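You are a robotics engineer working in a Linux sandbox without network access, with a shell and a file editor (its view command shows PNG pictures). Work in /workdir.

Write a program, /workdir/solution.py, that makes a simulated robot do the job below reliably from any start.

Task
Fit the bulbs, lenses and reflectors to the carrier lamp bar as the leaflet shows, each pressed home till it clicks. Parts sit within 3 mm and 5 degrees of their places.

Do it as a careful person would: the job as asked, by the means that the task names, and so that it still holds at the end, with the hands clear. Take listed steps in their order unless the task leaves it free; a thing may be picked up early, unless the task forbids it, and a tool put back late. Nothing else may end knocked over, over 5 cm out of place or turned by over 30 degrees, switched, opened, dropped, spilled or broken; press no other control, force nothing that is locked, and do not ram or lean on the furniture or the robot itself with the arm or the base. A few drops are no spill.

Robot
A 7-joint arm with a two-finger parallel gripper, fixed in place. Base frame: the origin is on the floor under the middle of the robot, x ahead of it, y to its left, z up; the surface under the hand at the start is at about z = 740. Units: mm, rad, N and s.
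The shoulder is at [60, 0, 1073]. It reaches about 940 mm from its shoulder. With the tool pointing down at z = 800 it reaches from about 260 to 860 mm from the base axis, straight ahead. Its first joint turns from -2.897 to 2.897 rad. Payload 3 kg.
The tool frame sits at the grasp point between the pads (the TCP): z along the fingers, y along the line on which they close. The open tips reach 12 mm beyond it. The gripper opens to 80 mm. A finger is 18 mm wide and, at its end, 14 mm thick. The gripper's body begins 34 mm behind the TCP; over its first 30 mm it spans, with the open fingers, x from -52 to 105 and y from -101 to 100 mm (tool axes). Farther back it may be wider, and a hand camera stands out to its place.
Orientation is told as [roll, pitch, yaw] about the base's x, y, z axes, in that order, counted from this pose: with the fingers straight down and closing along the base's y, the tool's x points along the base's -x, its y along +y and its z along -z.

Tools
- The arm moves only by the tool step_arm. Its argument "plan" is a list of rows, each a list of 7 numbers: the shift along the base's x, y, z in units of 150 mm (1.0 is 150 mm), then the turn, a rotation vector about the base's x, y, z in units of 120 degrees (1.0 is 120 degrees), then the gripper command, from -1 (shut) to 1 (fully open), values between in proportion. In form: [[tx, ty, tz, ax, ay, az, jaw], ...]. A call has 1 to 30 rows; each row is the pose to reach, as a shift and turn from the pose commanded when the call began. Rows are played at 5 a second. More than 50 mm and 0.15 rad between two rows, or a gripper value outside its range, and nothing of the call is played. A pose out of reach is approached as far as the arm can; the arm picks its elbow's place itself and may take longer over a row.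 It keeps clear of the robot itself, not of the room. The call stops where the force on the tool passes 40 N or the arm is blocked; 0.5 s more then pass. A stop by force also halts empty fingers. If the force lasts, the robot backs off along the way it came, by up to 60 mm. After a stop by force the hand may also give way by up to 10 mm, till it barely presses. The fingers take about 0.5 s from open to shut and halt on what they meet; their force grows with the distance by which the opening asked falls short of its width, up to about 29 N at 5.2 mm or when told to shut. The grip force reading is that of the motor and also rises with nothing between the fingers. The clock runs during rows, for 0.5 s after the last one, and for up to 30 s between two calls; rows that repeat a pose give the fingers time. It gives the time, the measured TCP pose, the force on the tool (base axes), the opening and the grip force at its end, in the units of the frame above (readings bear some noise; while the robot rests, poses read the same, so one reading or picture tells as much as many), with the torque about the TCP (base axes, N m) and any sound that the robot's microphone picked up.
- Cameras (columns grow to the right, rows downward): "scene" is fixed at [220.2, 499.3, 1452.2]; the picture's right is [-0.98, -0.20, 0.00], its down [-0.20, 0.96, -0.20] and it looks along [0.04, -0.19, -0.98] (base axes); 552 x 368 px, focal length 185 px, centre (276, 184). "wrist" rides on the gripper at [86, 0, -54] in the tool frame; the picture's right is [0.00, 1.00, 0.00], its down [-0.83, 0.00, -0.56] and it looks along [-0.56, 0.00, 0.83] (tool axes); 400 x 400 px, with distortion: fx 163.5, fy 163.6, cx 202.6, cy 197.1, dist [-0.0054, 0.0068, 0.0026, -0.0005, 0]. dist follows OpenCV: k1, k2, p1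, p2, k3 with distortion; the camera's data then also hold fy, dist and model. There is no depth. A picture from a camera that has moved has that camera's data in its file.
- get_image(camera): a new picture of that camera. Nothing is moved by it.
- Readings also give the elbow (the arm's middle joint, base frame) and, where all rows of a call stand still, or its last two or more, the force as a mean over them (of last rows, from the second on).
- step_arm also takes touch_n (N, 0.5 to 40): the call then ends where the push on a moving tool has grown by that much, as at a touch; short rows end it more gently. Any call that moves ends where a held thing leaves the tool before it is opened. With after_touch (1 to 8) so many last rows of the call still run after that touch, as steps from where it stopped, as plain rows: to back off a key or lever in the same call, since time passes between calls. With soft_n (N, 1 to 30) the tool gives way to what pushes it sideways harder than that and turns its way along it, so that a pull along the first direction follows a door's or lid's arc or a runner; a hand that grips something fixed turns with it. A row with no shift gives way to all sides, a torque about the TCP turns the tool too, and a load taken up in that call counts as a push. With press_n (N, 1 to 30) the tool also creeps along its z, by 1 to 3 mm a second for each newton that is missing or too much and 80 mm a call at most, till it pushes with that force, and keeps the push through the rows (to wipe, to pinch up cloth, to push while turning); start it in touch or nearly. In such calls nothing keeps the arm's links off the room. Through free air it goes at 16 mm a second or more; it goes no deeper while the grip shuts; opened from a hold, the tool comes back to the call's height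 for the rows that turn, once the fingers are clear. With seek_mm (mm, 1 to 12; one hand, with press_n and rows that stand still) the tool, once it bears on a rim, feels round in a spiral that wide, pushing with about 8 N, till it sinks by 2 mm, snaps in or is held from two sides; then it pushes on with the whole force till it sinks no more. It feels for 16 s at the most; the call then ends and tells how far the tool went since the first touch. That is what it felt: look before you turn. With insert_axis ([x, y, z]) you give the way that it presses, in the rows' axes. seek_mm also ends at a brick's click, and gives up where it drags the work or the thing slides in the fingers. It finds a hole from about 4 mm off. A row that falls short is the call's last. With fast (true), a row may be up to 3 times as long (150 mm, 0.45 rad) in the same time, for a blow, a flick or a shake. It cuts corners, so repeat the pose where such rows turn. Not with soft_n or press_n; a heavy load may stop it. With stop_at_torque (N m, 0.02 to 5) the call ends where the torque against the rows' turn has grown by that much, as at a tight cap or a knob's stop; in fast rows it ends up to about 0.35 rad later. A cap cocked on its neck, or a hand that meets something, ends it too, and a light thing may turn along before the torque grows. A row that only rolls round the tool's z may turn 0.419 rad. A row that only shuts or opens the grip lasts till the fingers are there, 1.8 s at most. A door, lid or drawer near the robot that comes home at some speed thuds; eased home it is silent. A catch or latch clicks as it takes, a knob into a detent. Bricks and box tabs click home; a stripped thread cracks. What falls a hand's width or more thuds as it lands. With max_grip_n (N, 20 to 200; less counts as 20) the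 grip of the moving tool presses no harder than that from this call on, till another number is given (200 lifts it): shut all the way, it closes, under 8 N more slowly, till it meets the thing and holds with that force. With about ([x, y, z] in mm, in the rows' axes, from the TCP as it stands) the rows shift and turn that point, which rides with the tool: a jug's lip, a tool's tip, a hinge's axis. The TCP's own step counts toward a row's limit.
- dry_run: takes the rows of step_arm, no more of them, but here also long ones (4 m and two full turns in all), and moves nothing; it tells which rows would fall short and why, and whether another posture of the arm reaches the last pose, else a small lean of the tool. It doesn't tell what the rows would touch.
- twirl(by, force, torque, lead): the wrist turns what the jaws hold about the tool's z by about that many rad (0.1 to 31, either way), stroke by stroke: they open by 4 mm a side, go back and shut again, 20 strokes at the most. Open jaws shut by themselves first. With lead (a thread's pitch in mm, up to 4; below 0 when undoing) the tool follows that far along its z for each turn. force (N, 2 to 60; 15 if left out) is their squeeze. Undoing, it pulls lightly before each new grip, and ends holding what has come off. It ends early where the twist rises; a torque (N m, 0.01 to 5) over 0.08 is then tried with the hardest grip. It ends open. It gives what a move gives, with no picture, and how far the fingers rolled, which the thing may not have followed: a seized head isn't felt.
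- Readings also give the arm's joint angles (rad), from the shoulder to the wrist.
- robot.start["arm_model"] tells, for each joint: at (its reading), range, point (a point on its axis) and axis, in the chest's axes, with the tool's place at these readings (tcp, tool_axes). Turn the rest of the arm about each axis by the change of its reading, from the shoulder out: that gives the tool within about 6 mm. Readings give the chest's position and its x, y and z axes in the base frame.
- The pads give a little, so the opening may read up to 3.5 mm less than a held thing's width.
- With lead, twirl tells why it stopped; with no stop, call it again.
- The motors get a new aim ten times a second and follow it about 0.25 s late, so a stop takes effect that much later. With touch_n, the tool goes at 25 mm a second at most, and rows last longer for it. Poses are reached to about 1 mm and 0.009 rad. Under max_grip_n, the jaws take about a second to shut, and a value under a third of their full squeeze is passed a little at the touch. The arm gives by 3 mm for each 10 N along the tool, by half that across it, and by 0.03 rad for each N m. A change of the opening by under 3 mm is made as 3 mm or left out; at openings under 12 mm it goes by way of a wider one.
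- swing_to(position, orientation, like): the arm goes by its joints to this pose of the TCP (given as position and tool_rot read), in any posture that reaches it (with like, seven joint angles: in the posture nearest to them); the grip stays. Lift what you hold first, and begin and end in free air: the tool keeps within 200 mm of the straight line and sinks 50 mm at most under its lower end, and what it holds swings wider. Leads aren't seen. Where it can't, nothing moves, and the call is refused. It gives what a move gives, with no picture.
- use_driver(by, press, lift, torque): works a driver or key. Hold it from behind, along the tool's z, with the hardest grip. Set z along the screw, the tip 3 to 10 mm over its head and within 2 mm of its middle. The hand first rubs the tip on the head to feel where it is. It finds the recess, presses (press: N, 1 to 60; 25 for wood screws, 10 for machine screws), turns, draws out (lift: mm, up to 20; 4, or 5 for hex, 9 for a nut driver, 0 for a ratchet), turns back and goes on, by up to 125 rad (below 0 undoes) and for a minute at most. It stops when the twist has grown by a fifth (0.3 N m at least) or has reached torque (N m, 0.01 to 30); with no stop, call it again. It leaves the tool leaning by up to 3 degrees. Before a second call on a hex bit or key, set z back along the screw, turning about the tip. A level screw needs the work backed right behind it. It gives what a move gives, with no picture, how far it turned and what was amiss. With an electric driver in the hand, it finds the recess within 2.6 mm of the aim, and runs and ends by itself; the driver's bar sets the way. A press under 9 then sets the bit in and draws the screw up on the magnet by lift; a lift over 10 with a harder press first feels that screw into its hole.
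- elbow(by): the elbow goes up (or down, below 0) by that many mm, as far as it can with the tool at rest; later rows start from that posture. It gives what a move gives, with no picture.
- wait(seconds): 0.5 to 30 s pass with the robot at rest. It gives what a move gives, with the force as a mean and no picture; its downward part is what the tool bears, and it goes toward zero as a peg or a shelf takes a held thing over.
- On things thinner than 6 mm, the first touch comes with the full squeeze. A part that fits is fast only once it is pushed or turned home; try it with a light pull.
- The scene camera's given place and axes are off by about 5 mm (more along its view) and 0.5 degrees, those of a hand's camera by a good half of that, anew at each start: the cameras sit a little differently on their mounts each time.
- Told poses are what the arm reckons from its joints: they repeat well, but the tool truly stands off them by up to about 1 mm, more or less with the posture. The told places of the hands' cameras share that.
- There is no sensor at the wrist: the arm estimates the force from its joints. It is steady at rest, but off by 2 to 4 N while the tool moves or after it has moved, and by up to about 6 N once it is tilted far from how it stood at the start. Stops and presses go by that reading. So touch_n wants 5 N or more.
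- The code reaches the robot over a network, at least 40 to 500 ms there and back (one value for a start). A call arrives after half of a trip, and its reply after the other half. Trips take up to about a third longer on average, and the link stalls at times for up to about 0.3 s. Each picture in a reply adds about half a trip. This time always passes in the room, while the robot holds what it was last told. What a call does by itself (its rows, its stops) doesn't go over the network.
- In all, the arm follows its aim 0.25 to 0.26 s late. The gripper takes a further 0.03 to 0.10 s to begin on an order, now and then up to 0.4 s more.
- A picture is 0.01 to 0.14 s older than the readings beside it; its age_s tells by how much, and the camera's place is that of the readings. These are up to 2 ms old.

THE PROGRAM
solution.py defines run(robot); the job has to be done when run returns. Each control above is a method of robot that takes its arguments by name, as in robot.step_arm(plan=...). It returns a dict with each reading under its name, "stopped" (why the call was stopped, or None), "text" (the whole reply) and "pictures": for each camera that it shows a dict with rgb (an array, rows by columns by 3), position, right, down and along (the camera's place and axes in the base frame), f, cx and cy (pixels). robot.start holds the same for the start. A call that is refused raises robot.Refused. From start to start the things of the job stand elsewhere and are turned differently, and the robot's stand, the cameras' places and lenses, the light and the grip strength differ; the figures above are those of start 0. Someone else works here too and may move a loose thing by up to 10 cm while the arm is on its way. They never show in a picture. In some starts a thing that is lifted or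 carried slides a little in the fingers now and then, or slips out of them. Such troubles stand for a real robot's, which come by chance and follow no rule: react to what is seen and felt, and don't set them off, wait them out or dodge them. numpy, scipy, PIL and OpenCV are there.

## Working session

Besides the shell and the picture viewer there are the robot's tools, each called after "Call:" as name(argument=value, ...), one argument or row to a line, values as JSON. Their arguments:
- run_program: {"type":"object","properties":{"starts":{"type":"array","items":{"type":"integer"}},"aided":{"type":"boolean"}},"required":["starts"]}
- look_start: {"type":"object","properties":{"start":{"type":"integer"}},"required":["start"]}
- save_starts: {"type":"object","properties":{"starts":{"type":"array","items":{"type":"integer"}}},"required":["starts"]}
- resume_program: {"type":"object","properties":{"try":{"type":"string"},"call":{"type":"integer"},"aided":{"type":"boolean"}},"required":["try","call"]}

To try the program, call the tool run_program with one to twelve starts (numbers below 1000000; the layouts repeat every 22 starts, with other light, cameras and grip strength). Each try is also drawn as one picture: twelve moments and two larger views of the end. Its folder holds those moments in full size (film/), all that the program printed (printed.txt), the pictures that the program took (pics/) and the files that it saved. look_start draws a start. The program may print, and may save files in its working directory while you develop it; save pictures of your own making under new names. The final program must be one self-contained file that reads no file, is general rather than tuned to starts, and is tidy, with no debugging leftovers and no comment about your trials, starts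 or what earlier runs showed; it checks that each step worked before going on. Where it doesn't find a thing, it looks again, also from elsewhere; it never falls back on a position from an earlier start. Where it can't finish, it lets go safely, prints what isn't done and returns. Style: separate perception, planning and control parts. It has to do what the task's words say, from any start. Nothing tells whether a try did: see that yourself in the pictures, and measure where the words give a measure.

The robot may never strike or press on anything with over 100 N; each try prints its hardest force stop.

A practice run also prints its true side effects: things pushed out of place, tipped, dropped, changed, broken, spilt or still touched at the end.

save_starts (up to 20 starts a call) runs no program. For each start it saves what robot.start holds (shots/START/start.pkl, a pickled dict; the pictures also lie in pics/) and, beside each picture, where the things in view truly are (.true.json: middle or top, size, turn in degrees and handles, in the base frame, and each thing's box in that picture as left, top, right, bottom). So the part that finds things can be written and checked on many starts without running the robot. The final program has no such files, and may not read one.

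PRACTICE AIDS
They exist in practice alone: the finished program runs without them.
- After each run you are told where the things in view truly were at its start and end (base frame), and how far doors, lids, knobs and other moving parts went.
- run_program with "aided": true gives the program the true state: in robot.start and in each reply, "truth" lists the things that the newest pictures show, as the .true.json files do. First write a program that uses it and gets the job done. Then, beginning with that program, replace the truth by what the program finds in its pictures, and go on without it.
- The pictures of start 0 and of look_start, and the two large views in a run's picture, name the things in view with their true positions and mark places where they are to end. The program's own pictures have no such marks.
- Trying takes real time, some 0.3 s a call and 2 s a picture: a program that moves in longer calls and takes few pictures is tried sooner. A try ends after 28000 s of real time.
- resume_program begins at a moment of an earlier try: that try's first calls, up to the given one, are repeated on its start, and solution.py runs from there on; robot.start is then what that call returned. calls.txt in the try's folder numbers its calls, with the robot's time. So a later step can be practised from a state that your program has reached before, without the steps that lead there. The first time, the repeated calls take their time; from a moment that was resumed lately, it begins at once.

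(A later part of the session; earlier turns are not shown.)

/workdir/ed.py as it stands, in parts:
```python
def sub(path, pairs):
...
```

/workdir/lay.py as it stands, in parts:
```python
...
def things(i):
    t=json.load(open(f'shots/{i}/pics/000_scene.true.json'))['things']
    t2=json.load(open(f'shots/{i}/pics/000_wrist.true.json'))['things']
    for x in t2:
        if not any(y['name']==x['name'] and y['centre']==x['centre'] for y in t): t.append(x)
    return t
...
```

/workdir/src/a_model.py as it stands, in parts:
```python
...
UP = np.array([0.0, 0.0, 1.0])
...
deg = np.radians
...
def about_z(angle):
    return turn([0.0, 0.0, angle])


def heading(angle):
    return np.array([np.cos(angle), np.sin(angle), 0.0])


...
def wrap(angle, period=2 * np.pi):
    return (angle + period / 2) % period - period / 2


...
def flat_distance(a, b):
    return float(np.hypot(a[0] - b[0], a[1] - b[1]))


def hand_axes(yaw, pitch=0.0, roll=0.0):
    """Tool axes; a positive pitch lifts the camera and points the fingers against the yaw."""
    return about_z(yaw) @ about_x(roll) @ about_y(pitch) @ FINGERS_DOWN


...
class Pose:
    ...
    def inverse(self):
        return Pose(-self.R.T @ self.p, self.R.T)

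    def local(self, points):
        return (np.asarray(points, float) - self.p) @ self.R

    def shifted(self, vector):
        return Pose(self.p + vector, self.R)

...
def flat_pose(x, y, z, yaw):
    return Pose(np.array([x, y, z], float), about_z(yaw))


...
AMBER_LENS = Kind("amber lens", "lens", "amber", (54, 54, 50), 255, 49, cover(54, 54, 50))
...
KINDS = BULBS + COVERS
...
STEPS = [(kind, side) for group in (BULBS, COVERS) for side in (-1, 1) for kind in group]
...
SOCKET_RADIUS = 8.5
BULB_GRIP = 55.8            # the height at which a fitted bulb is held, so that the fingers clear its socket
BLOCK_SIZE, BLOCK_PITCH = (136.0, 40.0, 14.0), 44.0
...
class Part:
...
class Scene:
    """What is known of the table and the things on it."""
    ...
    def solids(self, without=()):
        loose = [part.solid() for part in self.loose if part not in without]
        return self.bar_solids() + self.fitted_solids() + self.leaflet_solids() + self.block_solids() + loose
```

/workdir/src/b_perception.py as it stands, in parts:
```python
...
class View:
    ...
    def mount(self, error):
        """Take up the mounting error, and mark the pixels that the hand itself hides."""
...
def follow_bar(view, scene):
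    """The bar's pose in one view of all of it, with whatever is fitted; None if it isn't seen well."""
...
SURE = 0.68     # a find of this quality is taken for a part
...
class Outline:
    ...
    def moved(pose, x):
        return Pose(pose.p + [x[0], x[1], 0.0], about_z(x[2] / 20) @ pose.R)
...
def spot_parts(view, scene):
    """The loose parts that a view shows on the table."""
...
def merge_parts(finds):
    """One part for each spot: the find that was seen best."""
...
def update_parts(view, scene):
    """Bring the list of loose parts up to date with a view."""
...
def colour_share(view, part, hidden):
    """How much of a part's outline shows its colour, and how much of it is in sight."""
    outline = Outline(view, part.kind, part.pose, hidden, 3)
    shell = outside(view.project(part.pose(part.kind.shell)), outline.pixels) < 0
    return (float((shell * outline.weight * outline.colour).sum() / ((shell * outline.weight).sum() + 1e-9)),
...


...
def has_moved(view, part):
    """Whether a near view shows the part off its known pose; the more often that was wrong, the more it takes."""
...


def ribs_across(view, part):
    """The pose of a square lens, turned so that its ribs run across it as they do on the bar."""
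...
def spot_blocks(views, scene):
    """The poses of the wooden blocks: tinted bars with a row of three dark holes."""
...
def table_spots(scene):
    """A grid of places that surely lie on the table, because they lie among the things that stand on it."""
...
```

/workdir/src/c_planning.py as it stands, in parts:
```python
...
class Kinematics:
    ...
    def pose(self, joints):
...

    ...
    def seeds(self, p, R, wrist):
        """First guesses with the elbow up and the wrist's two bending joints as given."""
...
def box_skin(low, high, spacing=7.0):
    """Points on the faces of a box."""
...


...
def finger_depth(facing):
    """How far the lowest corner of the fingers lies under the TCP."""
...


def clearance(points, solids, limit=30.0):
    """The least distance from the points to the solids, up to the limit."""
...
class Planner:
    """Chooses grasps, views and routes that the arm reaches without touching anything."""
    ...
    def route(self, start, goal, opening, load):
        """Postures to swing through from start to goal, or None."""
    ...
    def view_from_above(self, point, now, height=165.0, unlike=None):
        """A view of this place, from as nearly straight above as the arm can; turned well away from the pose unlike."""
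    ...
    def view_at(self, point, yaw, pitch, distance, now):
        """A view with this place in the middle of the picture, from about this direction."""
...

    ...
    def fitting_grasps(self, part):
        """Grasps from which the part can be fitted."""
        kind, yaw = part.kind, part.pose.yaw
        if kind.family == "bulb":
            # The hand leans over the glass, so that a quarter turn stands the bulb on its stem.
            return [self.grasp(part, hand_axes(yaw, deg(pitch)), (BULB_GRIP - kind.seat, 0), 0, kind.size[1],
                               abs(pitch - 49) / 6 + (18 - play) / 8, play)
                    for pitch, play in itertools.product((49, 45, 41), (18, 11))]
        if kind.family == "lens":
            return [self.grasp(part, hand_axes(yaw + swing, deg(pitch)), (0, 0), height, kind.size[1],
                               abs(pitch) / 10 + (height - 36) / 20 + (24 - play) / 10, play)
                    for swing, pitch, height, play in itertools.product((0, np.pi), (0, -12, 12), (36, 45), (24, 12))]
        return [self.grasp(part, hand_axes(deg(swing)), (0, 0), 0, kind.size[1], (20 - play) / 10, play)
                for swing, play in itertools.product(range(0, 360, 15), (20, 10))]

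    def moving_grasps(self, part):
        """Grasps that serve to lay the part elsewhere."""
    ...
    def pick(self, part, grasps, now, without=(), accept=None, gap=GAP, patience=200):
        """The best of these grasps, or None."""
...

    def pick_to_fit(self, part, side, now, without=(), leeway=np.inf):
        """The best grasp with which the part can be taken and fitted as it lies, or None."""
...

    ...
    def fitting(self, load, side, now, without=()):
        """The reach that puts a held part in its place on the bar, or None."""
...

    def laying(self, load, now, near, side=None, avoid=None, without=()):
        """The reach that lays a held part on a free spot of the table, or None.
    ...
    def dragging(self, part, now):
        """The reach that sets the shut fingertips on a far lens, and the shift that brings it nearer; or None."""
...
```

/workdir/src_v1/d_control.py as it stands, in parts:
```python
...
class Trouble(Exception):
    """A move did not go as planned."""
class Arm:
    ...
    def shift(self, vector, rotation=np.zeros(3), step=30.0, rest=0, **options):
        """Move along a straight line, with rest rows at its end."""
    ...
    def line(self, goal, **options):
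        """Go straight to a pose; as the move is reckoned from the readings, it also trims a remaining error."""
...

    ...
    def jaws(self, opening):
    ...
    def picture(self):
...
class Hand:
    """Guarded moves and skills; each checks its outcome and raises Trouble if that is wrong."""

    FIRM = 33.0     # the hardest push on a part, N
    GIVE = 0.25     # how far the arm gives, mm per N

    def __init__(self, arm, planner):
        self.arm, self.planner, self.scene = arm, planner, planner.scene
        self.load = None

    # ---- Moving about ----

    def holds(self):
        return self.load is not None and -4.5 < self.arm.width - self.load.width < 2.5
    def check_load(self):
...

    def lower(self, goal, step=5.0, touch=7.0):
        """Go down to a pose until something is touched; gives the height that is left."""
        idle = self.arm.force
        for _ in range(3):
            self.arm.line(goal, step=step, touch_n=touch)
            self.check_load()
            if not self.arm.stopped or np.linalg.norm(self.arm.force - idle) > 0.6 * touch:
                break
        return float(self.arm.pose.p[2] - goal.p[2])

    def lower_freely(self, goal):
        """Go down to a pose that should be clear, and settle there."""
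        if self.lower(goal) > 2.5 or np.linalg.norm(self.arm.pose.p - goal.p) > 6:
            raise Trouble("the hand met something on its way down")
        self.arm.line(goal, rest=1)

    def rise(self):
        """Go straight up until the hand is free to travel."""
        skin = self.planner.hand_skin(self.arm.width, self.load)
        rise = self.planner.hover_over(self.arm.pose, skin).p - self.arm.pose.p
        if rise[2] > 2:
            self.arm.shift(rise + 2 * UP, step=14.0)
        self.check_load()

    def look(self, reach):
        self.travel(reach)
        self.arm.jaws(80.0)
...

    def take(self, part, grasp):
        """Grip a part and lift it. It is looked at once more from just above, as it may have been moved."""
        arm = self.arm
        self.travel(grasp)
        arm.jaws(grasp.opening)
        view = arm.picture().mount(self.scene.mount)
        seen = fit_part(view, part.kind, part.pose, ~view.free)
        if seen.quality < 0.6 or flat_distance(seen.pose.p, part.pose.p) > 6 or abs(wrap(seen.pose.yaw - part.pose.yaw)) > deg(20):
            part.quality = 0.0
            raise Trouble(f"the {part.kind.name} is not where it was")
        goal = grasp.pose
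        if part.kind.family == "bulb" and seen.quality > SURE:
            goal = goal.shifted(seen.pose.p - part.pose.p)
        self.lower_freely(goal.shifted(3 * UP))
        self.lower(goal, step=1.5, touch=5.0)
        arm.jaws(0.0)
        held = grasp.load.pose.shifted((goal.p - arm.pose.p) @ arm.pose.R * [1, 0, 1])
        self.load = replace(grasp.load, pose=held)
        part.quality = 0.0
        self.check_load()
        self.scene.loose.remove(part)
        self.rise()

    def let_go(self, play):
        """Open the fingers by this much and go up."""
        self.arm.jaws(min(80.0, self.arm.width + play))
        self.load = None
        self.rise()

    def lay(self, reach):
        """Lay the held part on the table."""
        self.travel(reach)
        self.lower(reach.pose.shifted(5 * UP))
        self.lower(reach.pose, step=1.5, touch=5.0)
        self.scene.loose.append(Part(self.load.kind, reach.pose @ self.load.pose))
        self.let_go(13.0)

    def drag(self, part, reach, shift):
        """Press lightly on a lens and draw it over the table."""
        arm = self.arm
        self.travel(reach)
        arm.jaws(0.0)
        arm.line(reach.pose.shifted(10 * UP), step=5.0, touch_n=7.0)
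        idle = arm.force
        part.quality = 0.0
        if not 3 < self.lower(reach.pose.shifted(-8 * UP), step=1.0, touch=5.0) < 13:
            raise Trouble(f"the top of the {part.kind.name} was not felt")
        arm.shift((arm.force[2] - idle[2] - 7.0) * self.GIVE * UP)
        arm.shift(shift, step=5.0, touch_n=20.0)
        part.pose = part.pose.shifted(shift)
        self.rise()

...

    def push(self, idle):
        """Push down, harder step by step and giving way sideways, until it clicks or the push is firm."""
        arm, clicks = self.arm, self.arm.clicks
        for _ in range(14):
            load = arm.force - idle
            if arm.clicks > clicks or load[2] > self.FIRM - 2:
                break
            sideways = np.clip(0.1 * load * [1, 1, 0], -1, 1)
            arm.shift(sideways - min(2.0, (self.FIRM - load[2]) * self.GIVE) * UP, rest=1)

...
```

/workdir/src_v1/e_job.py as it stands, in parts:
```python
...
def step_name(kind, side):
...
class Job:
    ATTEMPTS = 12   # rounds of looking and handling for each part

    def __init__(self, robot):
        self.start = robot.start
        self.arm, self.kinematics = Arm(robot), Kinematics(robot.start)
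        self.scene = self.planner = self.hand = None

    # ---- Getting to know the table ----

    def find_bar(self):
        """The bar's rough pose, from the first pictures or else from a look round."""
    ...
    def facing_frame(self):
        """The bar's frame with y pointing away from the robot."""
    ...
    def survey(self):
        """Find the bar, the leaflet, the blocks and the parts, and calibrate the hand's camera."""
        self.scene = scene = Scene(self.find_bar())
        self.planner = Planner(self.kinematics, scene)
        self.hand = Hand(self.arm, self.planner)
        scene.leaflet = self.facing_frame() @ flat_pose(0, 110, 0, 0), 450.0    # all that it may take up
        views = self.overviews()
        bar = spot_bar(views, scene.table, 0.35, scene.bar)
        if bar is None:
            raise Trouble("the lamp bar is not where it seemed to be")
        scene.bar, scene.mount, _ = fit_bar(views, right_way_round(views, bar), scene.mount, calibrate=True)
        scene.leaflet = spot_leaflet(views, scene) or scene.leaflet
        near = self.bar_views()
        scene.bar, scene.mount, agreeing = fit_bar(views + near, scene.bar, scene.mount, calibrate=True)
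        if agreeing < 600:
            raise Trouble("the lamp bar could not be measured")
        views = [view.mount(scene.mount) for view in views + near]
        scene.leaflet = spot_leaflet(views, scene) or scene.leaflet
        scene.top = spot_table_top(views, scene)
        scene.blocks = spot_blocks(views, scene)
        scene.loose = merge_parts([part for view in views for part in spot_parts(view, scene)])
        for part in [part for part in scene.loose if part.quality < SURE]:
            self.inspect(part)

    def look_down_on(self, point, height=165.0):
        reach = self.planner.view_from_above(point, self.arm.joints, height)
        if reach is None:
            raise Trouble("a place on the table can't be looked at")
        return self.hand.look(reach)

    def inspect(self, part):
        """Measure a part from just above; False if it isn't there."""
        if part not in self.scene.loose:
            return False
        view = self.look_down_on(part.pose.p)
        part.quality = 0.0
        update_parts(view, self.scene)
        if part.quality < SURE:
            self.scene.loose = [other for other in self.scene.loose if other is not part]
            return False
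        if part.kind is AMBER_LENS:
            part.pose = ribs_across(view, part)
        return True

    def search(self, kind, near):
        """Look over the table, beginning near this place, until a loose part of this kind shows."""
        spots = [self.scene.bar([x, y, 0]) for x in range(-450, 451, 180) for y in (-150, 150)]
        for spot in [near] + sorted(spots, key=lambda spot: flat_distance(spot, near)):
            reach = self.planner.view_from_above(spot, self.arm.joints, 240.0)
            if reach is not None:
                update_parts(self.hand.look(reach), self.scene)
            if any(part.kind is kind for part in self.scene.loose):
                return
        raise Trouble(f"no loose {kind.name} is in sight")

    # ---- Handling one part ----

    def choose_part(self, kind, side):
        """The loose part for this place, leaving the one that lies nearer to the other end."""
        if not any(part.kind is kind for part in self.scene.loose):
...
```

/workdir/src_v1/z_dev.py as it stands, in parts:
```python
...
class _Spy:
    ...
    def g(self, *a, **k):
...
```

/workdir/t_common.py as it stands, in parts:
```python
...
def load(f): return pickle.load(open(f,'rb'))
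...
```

```bash
cd /workdir && python - <<'E'
from ed import sub
sub('src/c_planning.py',[
("""            return [self.grasp(part, hand_axes(yaw, deg(pitch)), (BULB_GRIP - kind.seat, 0), 0, kind.size[1],
""","""            return [self.grasp(part, hand_axes(yaw, deg(pitch)), (max(8.0, BULB_GRIP - kind.seat), 0), 0, kind.size[1],
"""),
("hand_axes(deg(swing)), (0, 0), 0, kind.size[1], (20 - play)","hand_axes(deg(swing)), (0, 0), 14.5, kind.size[1], (20 - play)"),
])
sub('src/a_model.py',[("# the height at which a fitted bulb is held, so that the fingers clear its socket","# the least height at which a fitted bulb is held, for the fingers to clear its socket")])
sub('src/d_control.py',[
('''    FIRM = 33.0     # the hardest push on a part, N
    GIVE = 0.25     # how far the arm gives, mm per N
''','''    FIRM = 34.0     # the hardest push on a part, N
    GIVE = 0.45     # how far the arm gives, mm per N
'''),
(('    def lower(self','    def rise('),'''    def lower(self, goal, step=5.0, touch=7.0):
        """Go down to a pose until something bears the hand; gives the height that is left."""
        for _ in range(5):
            height = self.arm.pose.p[2]
            self.arm.line(goal, step=step, touch_n=touch)
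            self.check_load()
            if not self.arm.stopped or height - self.arm.pose.p[2] < 0.5:
                break
        return float(self.arm.pose.p[2] - goal.p[2])

    def feel_down(self, pose, beyond):
        """Creep down to a pose and a little beyond it; gives the height over the pose at which that ended."""
        return self.lower(pose.shifted(-beyond * UP), step=1.5, touch=5.0) - beyond

    def lower_freely(self, goal):
        """Go down to a pose that should be clear, and settle there."""
        if self.lower(goal) > 2.5 or np.linalg.norm(self.arm.pose.p - goal.p) > 6:
            raise Trouble("the hand met something on its way down")
        self.settle(goal)

    def settle(self, goal):
        for _ in range(2):
            if np.linalg.norm(self.arm.pose.p - goal.p) > 0.6:
                self.arm.line(goal, rest=1)

'''),
(('    def take(self','    def drag('),'''    def take(self, part, grasp):
        """Grip a part and lift it. It is looked at once more from just above, as it may have been moved."""
        arm, goal = self.arm, grasp.pose
        self.travel(grasp)
        arm.jaws(grasp.opening)
        if has_moved(arm.picture().mount(self.scene.mount), part):
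            raise Trouble(f"the {part.kind.name} is not where it was")
        self.lower_freely(goal.shifted(4 * UP))
        gap = goal.p[2] - finger_depth(goal.R) - part.floor
        if gap < 3.5:
            # The fingertips come close to the surface, so they feel for its true height first.
            goal = goal.shifted(np.clip(self.feel_down(goal.shifted(-gap * UP), 4.0), -3, 3) * UP)
        self.settle(goal)
        arm.jaws(0.0)
        self.load = replace(grasp.load, pose=grasp.load.pose.shifted((goal.p - arm.pose.p) @ arm.pose.R * [1, 0, 1]))
        self.check_load()
        self.scene.loose.remove(part)
        self.rise()

    def let_go(self, play):
        """Open the fingers by this much and go up."""
        self.arm.jaws(min(80.0, self.load.width + play))
        self.load = None
        self.rise()

    def lay(self, reach):
        """Lay the held part on the table; gives it as it should lie there."""
        self.travel(reach)
        self.lower(reach.pose.shifted(8 * UP))
        if self.feel_down(reach.pose, 5.0) < -3.5:
            raise Trouble("no table was felt under the part")
        part = Part(self.load.kind, reach.pose @ self.load.pose)
        self.scene.loose.append(part)
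        self.let_go(12.0)
        return part

'''),
(('''        idle = arm.force
        part.quality = 0.0''','''        arm.shift(shift, step=5.0'''),'''        if abs(self.feel_down(reach.pose, 8.0)) > 5:
            raise Trouble(f"the top of the {part.kind.name} was not felt")
        arm.shift(-7.0 * self.GIVE * UP)
'''),
(('    def push(self',None),'''    def seek(self, width):
        """Feel round for the way in; True once the part has sunk or is held from the sides."""
        self.arm.shift(np.zeros(3), rest=2, press_n=14.0, seek_mm=width, insert_axis=[0.0, 0.0, -1.0])
        self.check_load()
        return "sank" in (self.arm.stopped or "")

    def push(self):
        """Push down, harder step by step, until it clicks or the push is firm; then take the push back."""
        arm, clicks = self.arm, self.arm.clicks
        idle, aim = arm.force[2], arm.pose.p[2]
        for _ in range(16):
            missing = self.FIRM - (arm.force[2] - idle)
            if arm.clicks > clicks or missing < 2:
                break
            step = min(2.2, missing * self.GIVE)
            arm.shift(-step * UP, rest=1)
            aim = arm.pose.p[2] if arm.stopped else aim - step
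        arm.shift(max(0.0, arm.pose.p[2] - aim - 1.0) * UP, rest=1)

    def insert(self, seat):
        """Set the held part on its place and press it home till it clicks."""
        arm, clicks = self.arm, self.arm.clicks
        self.lower(seat.shifted(18 * UP))
        self.settle(seat.shifted(18 * UP))
        entered = self.feel_down(seat, 4.0) < 4.0 or arm.clicks > clicks or self.seek(4.0) or self.seek(7.0)
        if entered and arm.clicks == clicks:
            self.push()
        if arm.clicks == clicks:
            raise Trouble(f"the {self.load.kind.name} did not click, {arm.pose.p[2] - seat.p[2]:.1f} mm over its seat")
'''),
])
sub('src/e_job.py',[
('''        self.scene = self.planner = self.hand = None
''','''        self.scene = self.planner = self.hand = None
        self.station = None     # the view of the whole bar
        self.bias = None        # the bar's calibrated pose, counted from the pose that this view gives
        self.current = None     # the part that is being worked on
'''),
(('''        scene.top = spot_table_top''',None),'''        scene.blocks = spot_blocks(views, scene)
        scene.loose = merge_parts([part for view in views for part in spot_parts(view, scene)])
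        self.check_bar()
        for part in [part for part in scene.loose if part.quality < SURE]:
            self.inspect(part)
        scene.spots = table_spots(scene)

    def check_bar(self):
        """Look at the whole bar, always from the same pose, and follow it if it has shifted; gives the view."""
        scene, frame = self.scene, self.facing_frame()
        self.station = self.station or self.planner.view_at(frame.p, frame.yaw + np.pi / 2, deg(26), 340, self.arm.joints)
        if self.station is None:
            raise Trouble("the lamp bar can't be looked at")
        view = self.hand.look(self.station)
        bar = follow_bar(view, scene)
        if bar is None:
            raise Trouble("the lamp bar is not seen well")
        self.bias = self.bias or bar.inverse() @ scene.bar
        scene.bar = bar @ self.bias
        update_parts(view, scene)
        return view

    def look_down_on(self, point, height=165.0, unlike=None):
        reach = self.planner.view_from_above(point, self.arm.joints, height, unlike)
        return reach and self.hand.look(reach)

    def inspect(self, part):
        """Measure a part from just above, if need be from two sides; False if it isn't there."""
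        scene, view = self.scene, None
        for height in (165.0, 185.0):
            view = part in scene.loose and self.look_down_on(part.pose.p, height, view and view.hand)
            if not view:
                break
            aimed_at, part.quality, part.detail = part.pose.p, 0.0, 0.0
            update_parts(view, scene)
            if part.quality > SURE and (flat_distance(part.pose.p, aimed_at) < 15 or height > 165):
                break
        if part.quality < SURE:
            scene.loose = [other for other in scene.loose if other is not part]
        elif part.kind is AMBER_LENS and view:
            part.pose = ribs_across(view, part)
        return part in scene.loose

    def search(self, kind):
        """Look over the table, beginning near the hand, until an untried loose part of this kind shows."""
        scene, start = self.scene, self.arm.pose.p
        spots = [scene.bar([x, y, 0]) for x in range(-450, 451, 180) for y in (-150, 150)]
        alike = [part for part in scene.loose if part.kind.colour == kind.colour and part.kind is not kind]
        for target in sorted(spots, key=lambda spot: flat_distance(spot, start)) + alike:
            if any(part.kind is kind and part.failures < 2 for part in scene.loose):
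                return
            if isinstance(target, Part):
                self.inspect(target)
            elif view := self.look_down_on(target, 240.0):
                update_parts(view, scene)

    # ---- Handling one part ----

    def choose_part(self, kind, side):
        """The loose part for this place: the one in hand so far, or the one that lies more to that side."""
        self.search(kind)
        parts = [part for part in self.scene.loose if part.kind is kind]
        if not parts:
            raise Trouble(f"no loose {kind.name} is in sight")
        return min(parts, key=lambda part: (part.failures // 2, part is not self.current,
                                            -side * self.scene.bar.local(part.pose.p)[0]))

    def move_part(self, part, side=None, avoid=None, gap=Planner.GAP):
        """Lay a part where it can be fitted from, or away from the place avoid; gives it, or None if that can't be."""
        planner, layings = self.planner, []

        def can_lay(grasp):
            layings.append(planner.laying(grasp.load, grasp.posture, part.pose.p, side, avoid, (part,)))
            return layings[-1]

        grasp = planner.pick(part, planner.moving_grasps(part), self.arm.joints, accept=can_lay, gap=gap, patience=6)
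        if grasp is None:
            return None
        self.hand.take(part, grasp)
        return self.hand.lay(layings[-1])

    def clear_away(self, point, helps, keep):
        """Move a loose part near this place without which helps() holds; False if there is none."""
        near = [part for part in self.scene.loose if part is not keep and flat_distance(part.pose.p, point) < 220]
        near.sort(key=lambda part: flat_distance(part.pose.p, point))
        groups = [(part,) for part in near] + list(itertools.combinations(near[:4], 2)) + [tuple(near)]
        blockers = dict.fromkeys(part for group in groups if helps(group) for part in group)
        return any(not self.inspect(part) or self.move_part(part, avoid=point) for part in blockers)

    def make_ready(self, part, side):
        """Do one thing that brings a part nearer to being fitted, when it can't be as it lies."""
        planner, place = self.planner, self.scene.place(part.kind, side)

        def fits(without):
            return planner.fitting(planner.fitting_grasps(part)[0].load, side, self.arm.joints, (part, *without))

        def grips(without):
            return planner.pick(part, planner.moving_grasps(part), self.arm.joints, without)

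        if not fits(()):
            if not self.clear_away(place.p, fits, part):
                raise Trouble(f"the hand has no room at the place of the {part.kind.name}")
        elif moved := self.move_part(part, side) or self.move_part(part, side, gap=1.2):
            self.current = moved
        elif not grips(()) and self.clear_away(part.pose.p, grips, part):
            pass
        elif drag := planner.dragging(part, self.arm.joints):
            self.hand.drag(part, *drag)
        elif moved := self.move_part(part):
            self.current = moved
        else:
            raise Trouble(f"the hand has no room at the {part.kind.name}")

    def try_to_fit(self, kind, side):
        """One round: look at a part, then fit it or make it ready for that."""
        planner, hand = self.planner, self.hand
        self.current = part = self.choose_part(kind, side)
        if not self.inspect(part) or part.kind is not kind:
            return
        grasp = planner.pick_to_fit(part, side, self.arm.joints)
        if grasp is None:
            self.make_ready(part, side)
            return
        hand.take(part, grasp)
        reach = planner.fitting(hand.load, side, self.arm.joints) or planner.fitting(grasp.load, side, grasp.posture)
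        hand.travel(reach)
        hand.insert(reach.pose)
        self.scene.fitted.append((kind, side))
        hand.let_go(8.0)
        self.confirm(kind, side)

    def confirm(self, kind, side):
        """See that a part has stayed in its place, looking more closely in doubt."""
        def shows(view):
            part = Part(kind, self.scene.place(kind, side))
            return not view or colour_share(view, part, ~view.free)[0] > 0.35

        if not shows(self.check_bar()) and not shows(self.look_down_on(self.scene.place(kind, side).p, 200.0)):
            self.scene.fitted.remove((kind, side))
            raise Trouble(f"the {kind.name} has not stayed in its place")

    def free_hand(self, side=None):
        """Raise the hand and lay down whatever it holds."""
        hand, planner = self.hand, self.planner
        if not hand.holds():
            hand.load = None
            self.arm.jaws(max(self.arm.opening, min(80.0, self.arm.width + 10)))
        hand.rise()
        if hand.load is not None:
            start = hand.load, self.arm.joints, self.arm.pose.p
            reach = planner.laying(*start, side) or planner.laying(*start)
            if reach is None:
                raise Trouble("there is no free spot on the table")
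            self.current = hand.lay(reach)

    def fit(self, kind, side):
        troubled = False
        for _ in range(self.ATTEMPTS):
            try:
                if troubled:
                    self.free_hand(side)
                    self.check_bar()
                troubled = False
                if (kind, side) not in self.scene.fitted:
                    self.try_to_fit(kind, side)
                if (kind, side) in self.scene.fitted:
                    return
            except Trouble as trouble:
                print(f"{step_name(kind, side)}: {trouble}")
                troubled = True
                if self.current is not None:
                    self.current.failures += 1
        raise Trouble(f"the {step_name(kind, side)} could not be fitted")

    def work(self):
        self.survey()
        for kind, side in STEPS:
            self.fit(kind, side)

    def give_up(self):
        """Leave the hand empty and clear of the work, as far as that can be done."""
        for _ in range(3 if self.hand else 0):
            try:
                self.free_hand()
                return
            except Trouble as trouble:
                print(f"While letting go: {trouble}")


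def run(robot):
    job = Job(robot)
    try:
        job.work()
    except (Trouble, robot.Refused) as trouble:
        print(f"Stopped: {trouble}.")
        job.give_up()
    open_steps = [step_name(*step) for step in STEPS if job.scene is None or step not in job.scene.fitted]
    print("Not done: " + ", ".join(open_steps) if open_steps else "All parts are fitted and clicked home.")
'''),
("ATTEMPTS = 12 ","ATTEMPTS = 16 "),
])
E
cat > t_sim.py <<'E'
# kinematic harness with perfect perception: t_sim.py seeds...
from t_common import *
from lay import things
from multiprocessing import Pool
import io,contextlib
def layout(i,rng):
    T=[]
    for j in (i%22,i%22+22):
        if j<40:
            for t in things(j):
                if not any(t['name']==u['name'] and flat_distance(t['centre'],u['centre'])<5 for u in T): T.append(t)
    b=[t for t in T if 'carrier' in t['name']][0]; sc=Scene(flat_pose(*b['centre'][:2],740,deg(b['yaw'])))
    fr=sc.bar if sc.bar.R[:,1]@sc.bar.p>0 else Pose(sc.bar.p,sc.bar.R@about_z(np.pi))
    L=[t for t in T if 'leaflet' in t['name']]
    if L:
        P=flat_pose(*L[0]['centre'][:2],740,fr.yaw+wrap(deg(L[0]['yaw'])-fr.yaw,np.pi)); sc.leaflet=P@flat_pose(0,-92,0,0),211.
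    else: sc.leaflet=fr@flat_pose(0,150,0,0),211.
    sc.blocks=[flat_pose(*t['centre'][:2],747,deg(t['yaw'])) for t in T if 'block' in t['name']]
    for t in T:
        for k in KINDS:
            if k.name in t['name'] and sum(p.kind is k for p in sc.loose)<2: sc.loose.append(Part(k,flat_pose(*t['centre'][:2],740+k.size[2]/2,rng.uniform(0,7) if k.family=='bulb' else deg(t['yaw'])),.9,1))
    for k in KINDS:
        while sum(p.kind is k for p in sc.loose)<2:
            p=Part(k,fr@flat_pose(rng.uniform(-300,300),rng.uniform(-200,100),k.size[2]/2,rng.uniform(0,7)),.9,1)
            if fits(sc,fr,p,8): sc.loose.append(p)
    return sc,fr
def fits(sc,fr,p,m):
    h=np.array(p.kind.size)/2; u,v,_=fr.local(p.pose.p)
    return clearance(p.pose(box_skin(-h,h,5)),sc.solids((p,)))>m and v>-225 and abs(u)<540 and flat_distance(p.pose.p,[0,0])<max(860,getattr(p,'r0',0))
def one(seed):
    rng=np.random.default_rng(seed); st=load('shots/0/start.pkl'); out=[]; t0=time.time()
    class R: start=st
    job=Job(R); sc,fr=layout(seed,rng); job.scene=sc; pl=job.planner=Planner(job.kinematics,sc); hand=job.hand=Hand(job.arm,pl); arm=job.arm
    sc.spots=table_spots(sc); vmin=fr.local(sc.spots)[:,1].min()
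    def travel(r):
        if pl.route(arm.joints,r.posture,arm.opening,hand.load) is None: out.append('NOROUTE'); pickle.dump((sc,arm.joints,r,arm.opening,hand.load),open('/tmp/nr%d.pkl'%seed,'wb'))
        arm.joints=r.posture; arm.pose=r.hover
    def take(p,g):
        travel(g); arm.opening=g.opening
        if seed>=22 and rng.random()<.2:
            old=p.pose; p.r0=flat_distance(old.p,[0,0])
            for _ in range(50):
                p.pose=Pose(old.p+rng.uniform(40,100)*heading(rng.uniform(0,7)),about_z(rng.uniform(-.5,.5))@old.R)
                if fits(sc,fr,p,2): out.append('~'); raise Trouble('moved')
            p.pose=old
        hand.load=g.load; sc.loose.remove(p); arm.opening=arm.width=g.load.width
    def lay(r):
        travel(r); P=r.pose@hand.load.pose; p=Part(hand.load.kind,Pose(P.p+[*rng.normal(0,1,2),0],about_z(rng.normal(0,.03))@P.R),.9,1); sc.loose.append(p); hand.load=None; out.append('m'+p.kind.name[0]+p.kind.family[0]); return p
    def look(r): travel(r); arm.opening=80; return True
    def drag(p,r,s): travel(r); p.pose=p.pose.shifted(s); out.append('drag')
    def inspect(p):
        if not job.look_down_on(p.pose.p): out.append('NOVIEW')
        return True
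    def check_bar():
        job.station=job.station or pl.view_at(fr.p,fr.yaw+np.pi/2,deg(26),340,arm.joints); look(job.station)
    hand.travel=travel; hand.take=take; hand.lay=lay; hand.look=look; hand.drag=drag; hand.insert=lambda s:out.append('|'); hand.let_go=lambda x:setattr(hand,'load',None); hand.rise=lambda:None; arm.jaws=lambda x:None
    job.inspect=inspect; job.check_bar=check_bar; job.confirm=lambda k,s:check_bar(); job.search=lambda k:None; job.survey=check_bar
    buf=io.StringIO()
    try:
        with contextlib.redirect_stdout(buf): job.work()
    except Trouble as e:
        out.append('FAIL %s'%e); p=job.current; out.append('at %s r%.0f'%(fr.local(p.pose.p).round(),flat_distance(p.pose.p,[0,0]))); pickle.dump((sc,p,arm.joints),open('/tmp/fail%d.pkl'%seed,'wb'))
    msg=sorted({l for l in buf.getvalue().split('\n') if l and 'moved' not in l})
    return '%d v%.0f st%.1f %s %s %.0fs'%(seed,vmin,job.station.cost,''.join(o if len(o)<2 else ' '+o for o in out),msg or '',time.time()-t0)
if __name__=='__main__':
    for s in Pool(2).imap(one,eval(sys.argv[1])): print(s,flush=True)
E
export OMP_NUM_THREADS=1 OPENBLAS_NUM_THREADS=1; time python t_sim.py 'range(22)'
```

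```text
0 v-194 st0.0  drag drag drag drag| drag| drag drag| FAIL the right amber bulb could not be fitted at [-55.  63.  10.] r678 ['left amber bulb: the hand has no room at the amber bulb', 'right amber bulb: the hand has no room at the amber bulb'] 206s
1 v-252 st0.0 | drag drag drag drag drag drag| drag| drag drag| FAIL the right large bulb could not be fitted at [ 107. -622.   10.] r51 ['left large bulb: the hand has no room at the large bulb', 'right large bulb: the hand has no room at the large bulb'] 264s
2 v-280 st0.0  drag drag msb drag drag drag NOROUTE drag mab drag mab drag mab drag drag FAIL the left amber bulb could not be fitted at [  92. -286.    9.] r358 ['left amber bulb: the hand has no room at the amber bulb'] 368s
Still running in the background as job /tmp/bash_jobs.1000/0e9f5f322524 (pid 4006).
```

```bash
kill -- -$(cat /tmp/bash_jobs.1000/0e9f5f322524/pid) 2>/dev/null; pkill -f t_sim; cd /workdir; ls; wc -l src/*; cat build.sh; cat src/a_model.py
```

```text
__pycache__
build.sh
cal.pkl
cam.py
cl.sh
col.pkl
col.py
dev
ed.py
fitbar.py
lay.py
m1.py
mont.py
moved.py
pics
reach.py
runs
shots
show.py
sl.sh
solution.py
src
src_v1
start0
t_acc.py
t_bar0.py
t_bar1.py
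t_blk.py
t_col.py
t_common.py
t_crop.py
t_dbg.py
t_det.py
t_l.py
t_near.py
t_parts.py
t_plan.py
t_shape.py
t_sim.py
t_var.py
v
  271 src/a_model.py
  541 src/b_perception.py
  392 src/c_planning.py
  221 src/d_control.py
  289 src/e_job.py
   67 src/z_dev.py
 1781 total
#!/bin/bash
# build.sh [final | extra files]
cd /workdir
if [ "$1" = final ]; then cat src/[a-e]_*.py > solution.py; else cat src/[a-e]_*.py src/z_dev.py "$@" > solution.py; fi
python -m py_compile solution.py && wc -l solution.py
"""Fit the bulbs, lenses and reflectors to the carrier lamp bar.

The file has five parts: geometry and models, perception, planning, control and the job.
Units are mm, rad and N; places are in the robot's base frame unless a name says otherwise.
"""
import itertools
from dataclasses import dataclass, replace

import cv2
import numpy as np
from scipy.ndimage import map_coordinates
from scipy.spatial.transform import Rotation

# ======================================================================================
# Geometry and models
# ======================================================================================

UP = np.array([0.0, 0.0, 1.0])
FINGERS_DOWN = np.diag([-1.0, 1.0, -1.0])
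TABLE_GUESS = 740.0
deg = np.radians


def turn(vector):
    return Rotation.from_rotvec(vector).as_matrix()


def turn_of(matrix):
    return Rotation.from_matrix(matrix).as_rotvec()


def about_x(angle):
    return turn([angle, 0.0, 0.0])


def about_y(angle):
    return turn([0.0, angle, 0.0])


def about_z(angle):
    return turn([0.0, 0.0, angle])


def heading(angle):
    return np.array([np.cos(angle), np.sin(angle), 0.0])


def bearing(vector):
    return float(np.arctan2(vector[1], vector[0]))


def wrap(angle, period=2 * np.pi):
    return (angle + period / 2) % period - period / 2


def ramp(value, low, high):
    return np.clip((value - low) / (high - low), 0.0, 1.0)


def flat_distance(a, b):
    return float(np.hypot(a[0] - b[0], a[1] - b[1]))


def hand_axes(yaw, pitch=0.0, roll=0.0):
    """Tool axes; a positive pitch lifts the camera and points the fingers against the yaw."""
    return about_z(yaw) @ about_x(roll) @ about_y(pitch) @ FINGERS_DOWN


@dataclass(frozen=True, eq=False)
class Pose:
    p: np.ndarray
    R: np.ndarray

    def __call__(self, points):
        return np.asarray(points, float) @ self.R.T + self.p

    def __matmul__(self, other):
        return Pose(self(other.p), self.R @ other.R)

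    def inverse(self):
        return Pose(-self.R.T @ self.p, self.R.T)

    def local(self, points):
        return (np.asarray(points, float) - self.p) @ self.R

    def shifted(self, vector):
        return Pose(self.p + vector, self.R)

    @property
    def yaw(self):
        return bearing(self.R[:, 0])


def flat_pose(x, y, z, yaw):
    return Pose(np.array([x, y, z], float), about_z(yaw))


def box_corners(low, high):
    return np.array(list(itertools.product(*zip(low, high))), float)


def ring(radius, count=16):
    angles = np.arange(count) * 2 * np.pi / count
    return radius * np.c_[np.cos(angles), np.sin(angles)]


def lathe(profile, axis):
    """Corners of a body of revolution, from (place along the axis, radius) pairs."""
    return np.vstack([np.insert(ring(radius), axis, at, axis=1) for at, radius in profile])


def cover(length, width, height, edge=2.0):
    """Corners of a lens: a box with bevelled upper and upright edges."""
    x, y, z = length / 2, width / 2, height / 2
    return np.vstack([box_corners((-x, edge - y, -z), (x, y - edge, z - edge)),
                      box_corners((edge - x, -y, -z), (x - edge, y, z - edge)),
                      box_corners((edge - x, edge - y, z), (x - edge, y - edge, z))])


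@dataclass(frozen=True, eq=False)
class Kind:
    """A kind of part. Its frame lies in its middle; a bulb's x runs from stem to glass."""
    name: str
    family: str
    colour: str
    size: tuple
    station: float          # distance of its place from the middle of the bar
    seat: float             # height of its middle over the table, once fitted
    shell: np.ndarray       # corners of the coloured piece
    cap: tuple = ()         # corners of the dark or metal pieces


def bulb(name, colour, length, width, station):
    tip, radius = -length / 2, width / 2
    glass = lathe([(tip + 13, 6), (tip + 13 + 0.35 * radius, radius), (-tip - 0.65 * radius, radius),
                   (-tip - 0.15 * radius, 0.6 * radius), (-tip, 0.2 * radius)], 0)
    cap = lathe([(tip + 8, 6.5), (tip + 13, 6.5)], 0), lathe([(tip, 4), (tip + 8, 4.3)], 0)
    return Kind(name, "bulb", colour, (length, width, width), station, 30 + length / 2, glass, cap)


AMBER_BULB = bulb("amber bulb", "amber", 38, 19, 255)
LARGE_BULB = bulb("large bulb", "white", 38, 19, 196)
SMALL_BULB = bulb("small bulb", "white", 30, 14, 152)
AMBER_LENS = Kind("amber lens", "lens", "amber", (54, 54, 50), 255, 49, cover(54, 54, 50))
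RED_LENS = Kind("red lens", "lens", "red", (92, 54, 50), 174, 49, cover(92, 54, 50))
REFLECTOR = Kind("reflector", "reflector", "red", (52, 52, 12), 96, 30, lathe([(4.5, 24), (6, 20)], 2))
BULBS = (AMBER_BULB, LARGE_BULB, SMALL_BULB)
COVERS = (AMBER_LENS, RED_LENS, REFLECTOR)
KINDS = BULBS + COVERS

# The leaflet's steps: bulbs on the left, bulbs on the right, covers on the left, covers on the right.
STEPS = [(kind, side) for group in (BULBS, COVERS) for side in (-1, 1) for kind in group]

# The bar's frame lies on the table under its middle: x from left to right, y away from its lettering.
BAR_HALF = (290.0, 42.0)
BAR_TOP, PLATE_TOP, SOCKET_TOP = 24.0, 30.0, 38.0
PRINT_RISE = 0.5            # the edges that show lie this much over those heights
LABEL_HALF = (65.26, 25.2)
PLATES = ((232.4, 278.0), (132.3, 215.8))
PLATE_HALF_WIDTH = 23.2
SOCKET_RADIUS = 8.5
BULB_GRIP = 55.8            # the least height at which a fitted bulb is held, for the fingers to clear its socket
BLOCK_SIZE, BLOCK_PITCH = (136.0, 40.0, 14.0), 44.0
LEAFLET_HALF_WIDTH, LEAFLET_HEIGHT, LEAFLET_LEAN, LEAFLET_DEPTH = 210.0, 265.0, 134.0, 193.0

# The hand in the tool frame.
CAMERA_AT = np.array([86.0, 0.0, -54.0])
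CAMERA_ALONG = np.array([-0.5625, 0.0, 0.8268])
FINGER_TIP, FINGER_HALF_WIDTH = 11.5, 9.0
BODY_BOXES = (((-24, -102, -100), (24, 102, -34)), ((-32, -50, -100), (32, 50, -42)),
              ((-53, -30, -88), (-24, 30, -46)), ((32, -20, -100), (66, 20, -72)),
              ((66, -24, -92), (96, 24, -49)), ((96, -24, -92), (106, 24, -58)))


def finger_boxes(opening):
    """Boxes (low, high) that enclose both fingers, in the tool frame."""
    gap = opening / 2
    pieces = ((0, 14.5, -5, FINGER_TIP), (8, 19, -11, -5), (10, 23, -16, -11), (10, 27, -34, -16))
    return [((-9, min(s * (gap + a), s * (gap + b)), z0), (9, max(s * (gap + a), s * (gap + b)), z1))
            for s in (-1, 1) for a, b, z0, z1 in pieces]


class Solid:
    """A convex body: the places that lie behind all of its faces."""

    def __init__(self, pose, normals, offsets, radius):
        self.normals = np.asarray(normals, float) @ pose.R.T
        self.offsets = np.asarray(offsets, float) + self.normals @ pose.p
        self.middle, self.radius = pose.p, radius

    @classmethod
    def box(cls, pose, half):
        return cls(pose, np.vstack([np.eye(3), -np.eye(3)]), np.tile(half, 2), float(np.linalg.norm(half)))

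    def distance(self, points):
        """At most the true distance, and below 0 inside."""
        return (points @ self.normals.T - self.offsets).max(-1)


@dataclass(eq=False)
class Part:
    kind: Kind
    pose: Pose
    quality: float = 0.0    # how well the model matches the picture, 0 to 1
    detail: float = 0.0     # pixels per mm of that picture
    failures: int = 0       # how often handling it went wrong

    @property
    def merit(self):
        return self.quality + 0.25 * min(self.detail, 1.2)

    @property
    def floor(self):
        """The height of the surface that it lies on."""
        return float(self.pose.p[2] - self.kind.size[2] / 2)

    def solid(self):
        half = np.array(self.kind.size) / 2
        if self.kind.family != "reflector":
            return Solid.box(self.pose, half)
        normals = np.vstack([np.c_[ring(1.0, 12), np.zeros(12)], UP, -UP])
        return Solid(self.pose, normals, [half[0]] * 12 + [half[2]] * 2, half[0] + 2)


class Scene:
    """What is known of the table and the things on it."""

    def __init__(self, bar):
        self.bar = bar
        self.mount = np.zeros(6)    # mounting error of the hand's camera
        self.leaflet = None         # (pose at the middle of its front edge, half width)
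        self.blocks = []
        self.loose = []
        self.fitted = []            # (kind, side) of the places that are filled
        self.spots = None           # places on the table where a part may be laid

    @property
    def table(self):
        return float(self.bar.p[2])

    def place(self, kind, side, bar=None):
        """The pose in which a part sits on the bar."""
        upright = about_y(-np.pi / 2) if kind.family == "bulb" else np.eye(3)
        return (bar or self.bar) @ Pose(np.array([side * kind.station, 0.0, kind.seat]), upright)

    def bar_solids(self):
        def block(x, half_x, half_y, top):
            return Solid.box(self.bar @ flat_pose(x, 0, top / 2, 0), (half_x, half_y, top / 2))
        solids = [block(0, *BAR_HALF, BAR_TOP)]
        for side in (-1, 1):
            solids += [block(side * 205, 73, PLATE_HALF_WIDTH, PLATE_TOP), block(side * 204, 60, 8.5, SOCKET_TOP),
                       block(side * REFLECTOR.station, 4.5, 4.5, 31.5)]
        return solids

    def fitted_solids(self, bar=None):
        return [Part(kind, self.place(kind, side, bar)).solid() for kind, side in self.fitted]

    def leaflet_solids(self):
        if self.leaflet is None:
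            return []
        pose, half = self.leaflet
        front = np.array([0, -LEAFLET_HEIGHT, LEAFLET_LEAN]) / np.hypot(LEAFLET_HEIGHT, LEAFLET_LEAN)
        return [Solid(pose, [front, (1, 0, 0), (-1, 0, 0), (0, 1, 0), UP, -UP],
                      [0, half, half, LEAFLET_DEPTH, LEAFLET_HEIGHT, 0], half + 180)]

    def block_solids(self):
        return [Solid.box(pose, np.array(BLOCK_SIZE) / 2) for pose in self.blocks]

    def solids(self, without=()):
        loose = [part.solid() for part in self.loose if part not in without]
        return self.bar_solids() + self.fitted_solids() + self.leaflet_solids() + self.block_solids() + loose
```

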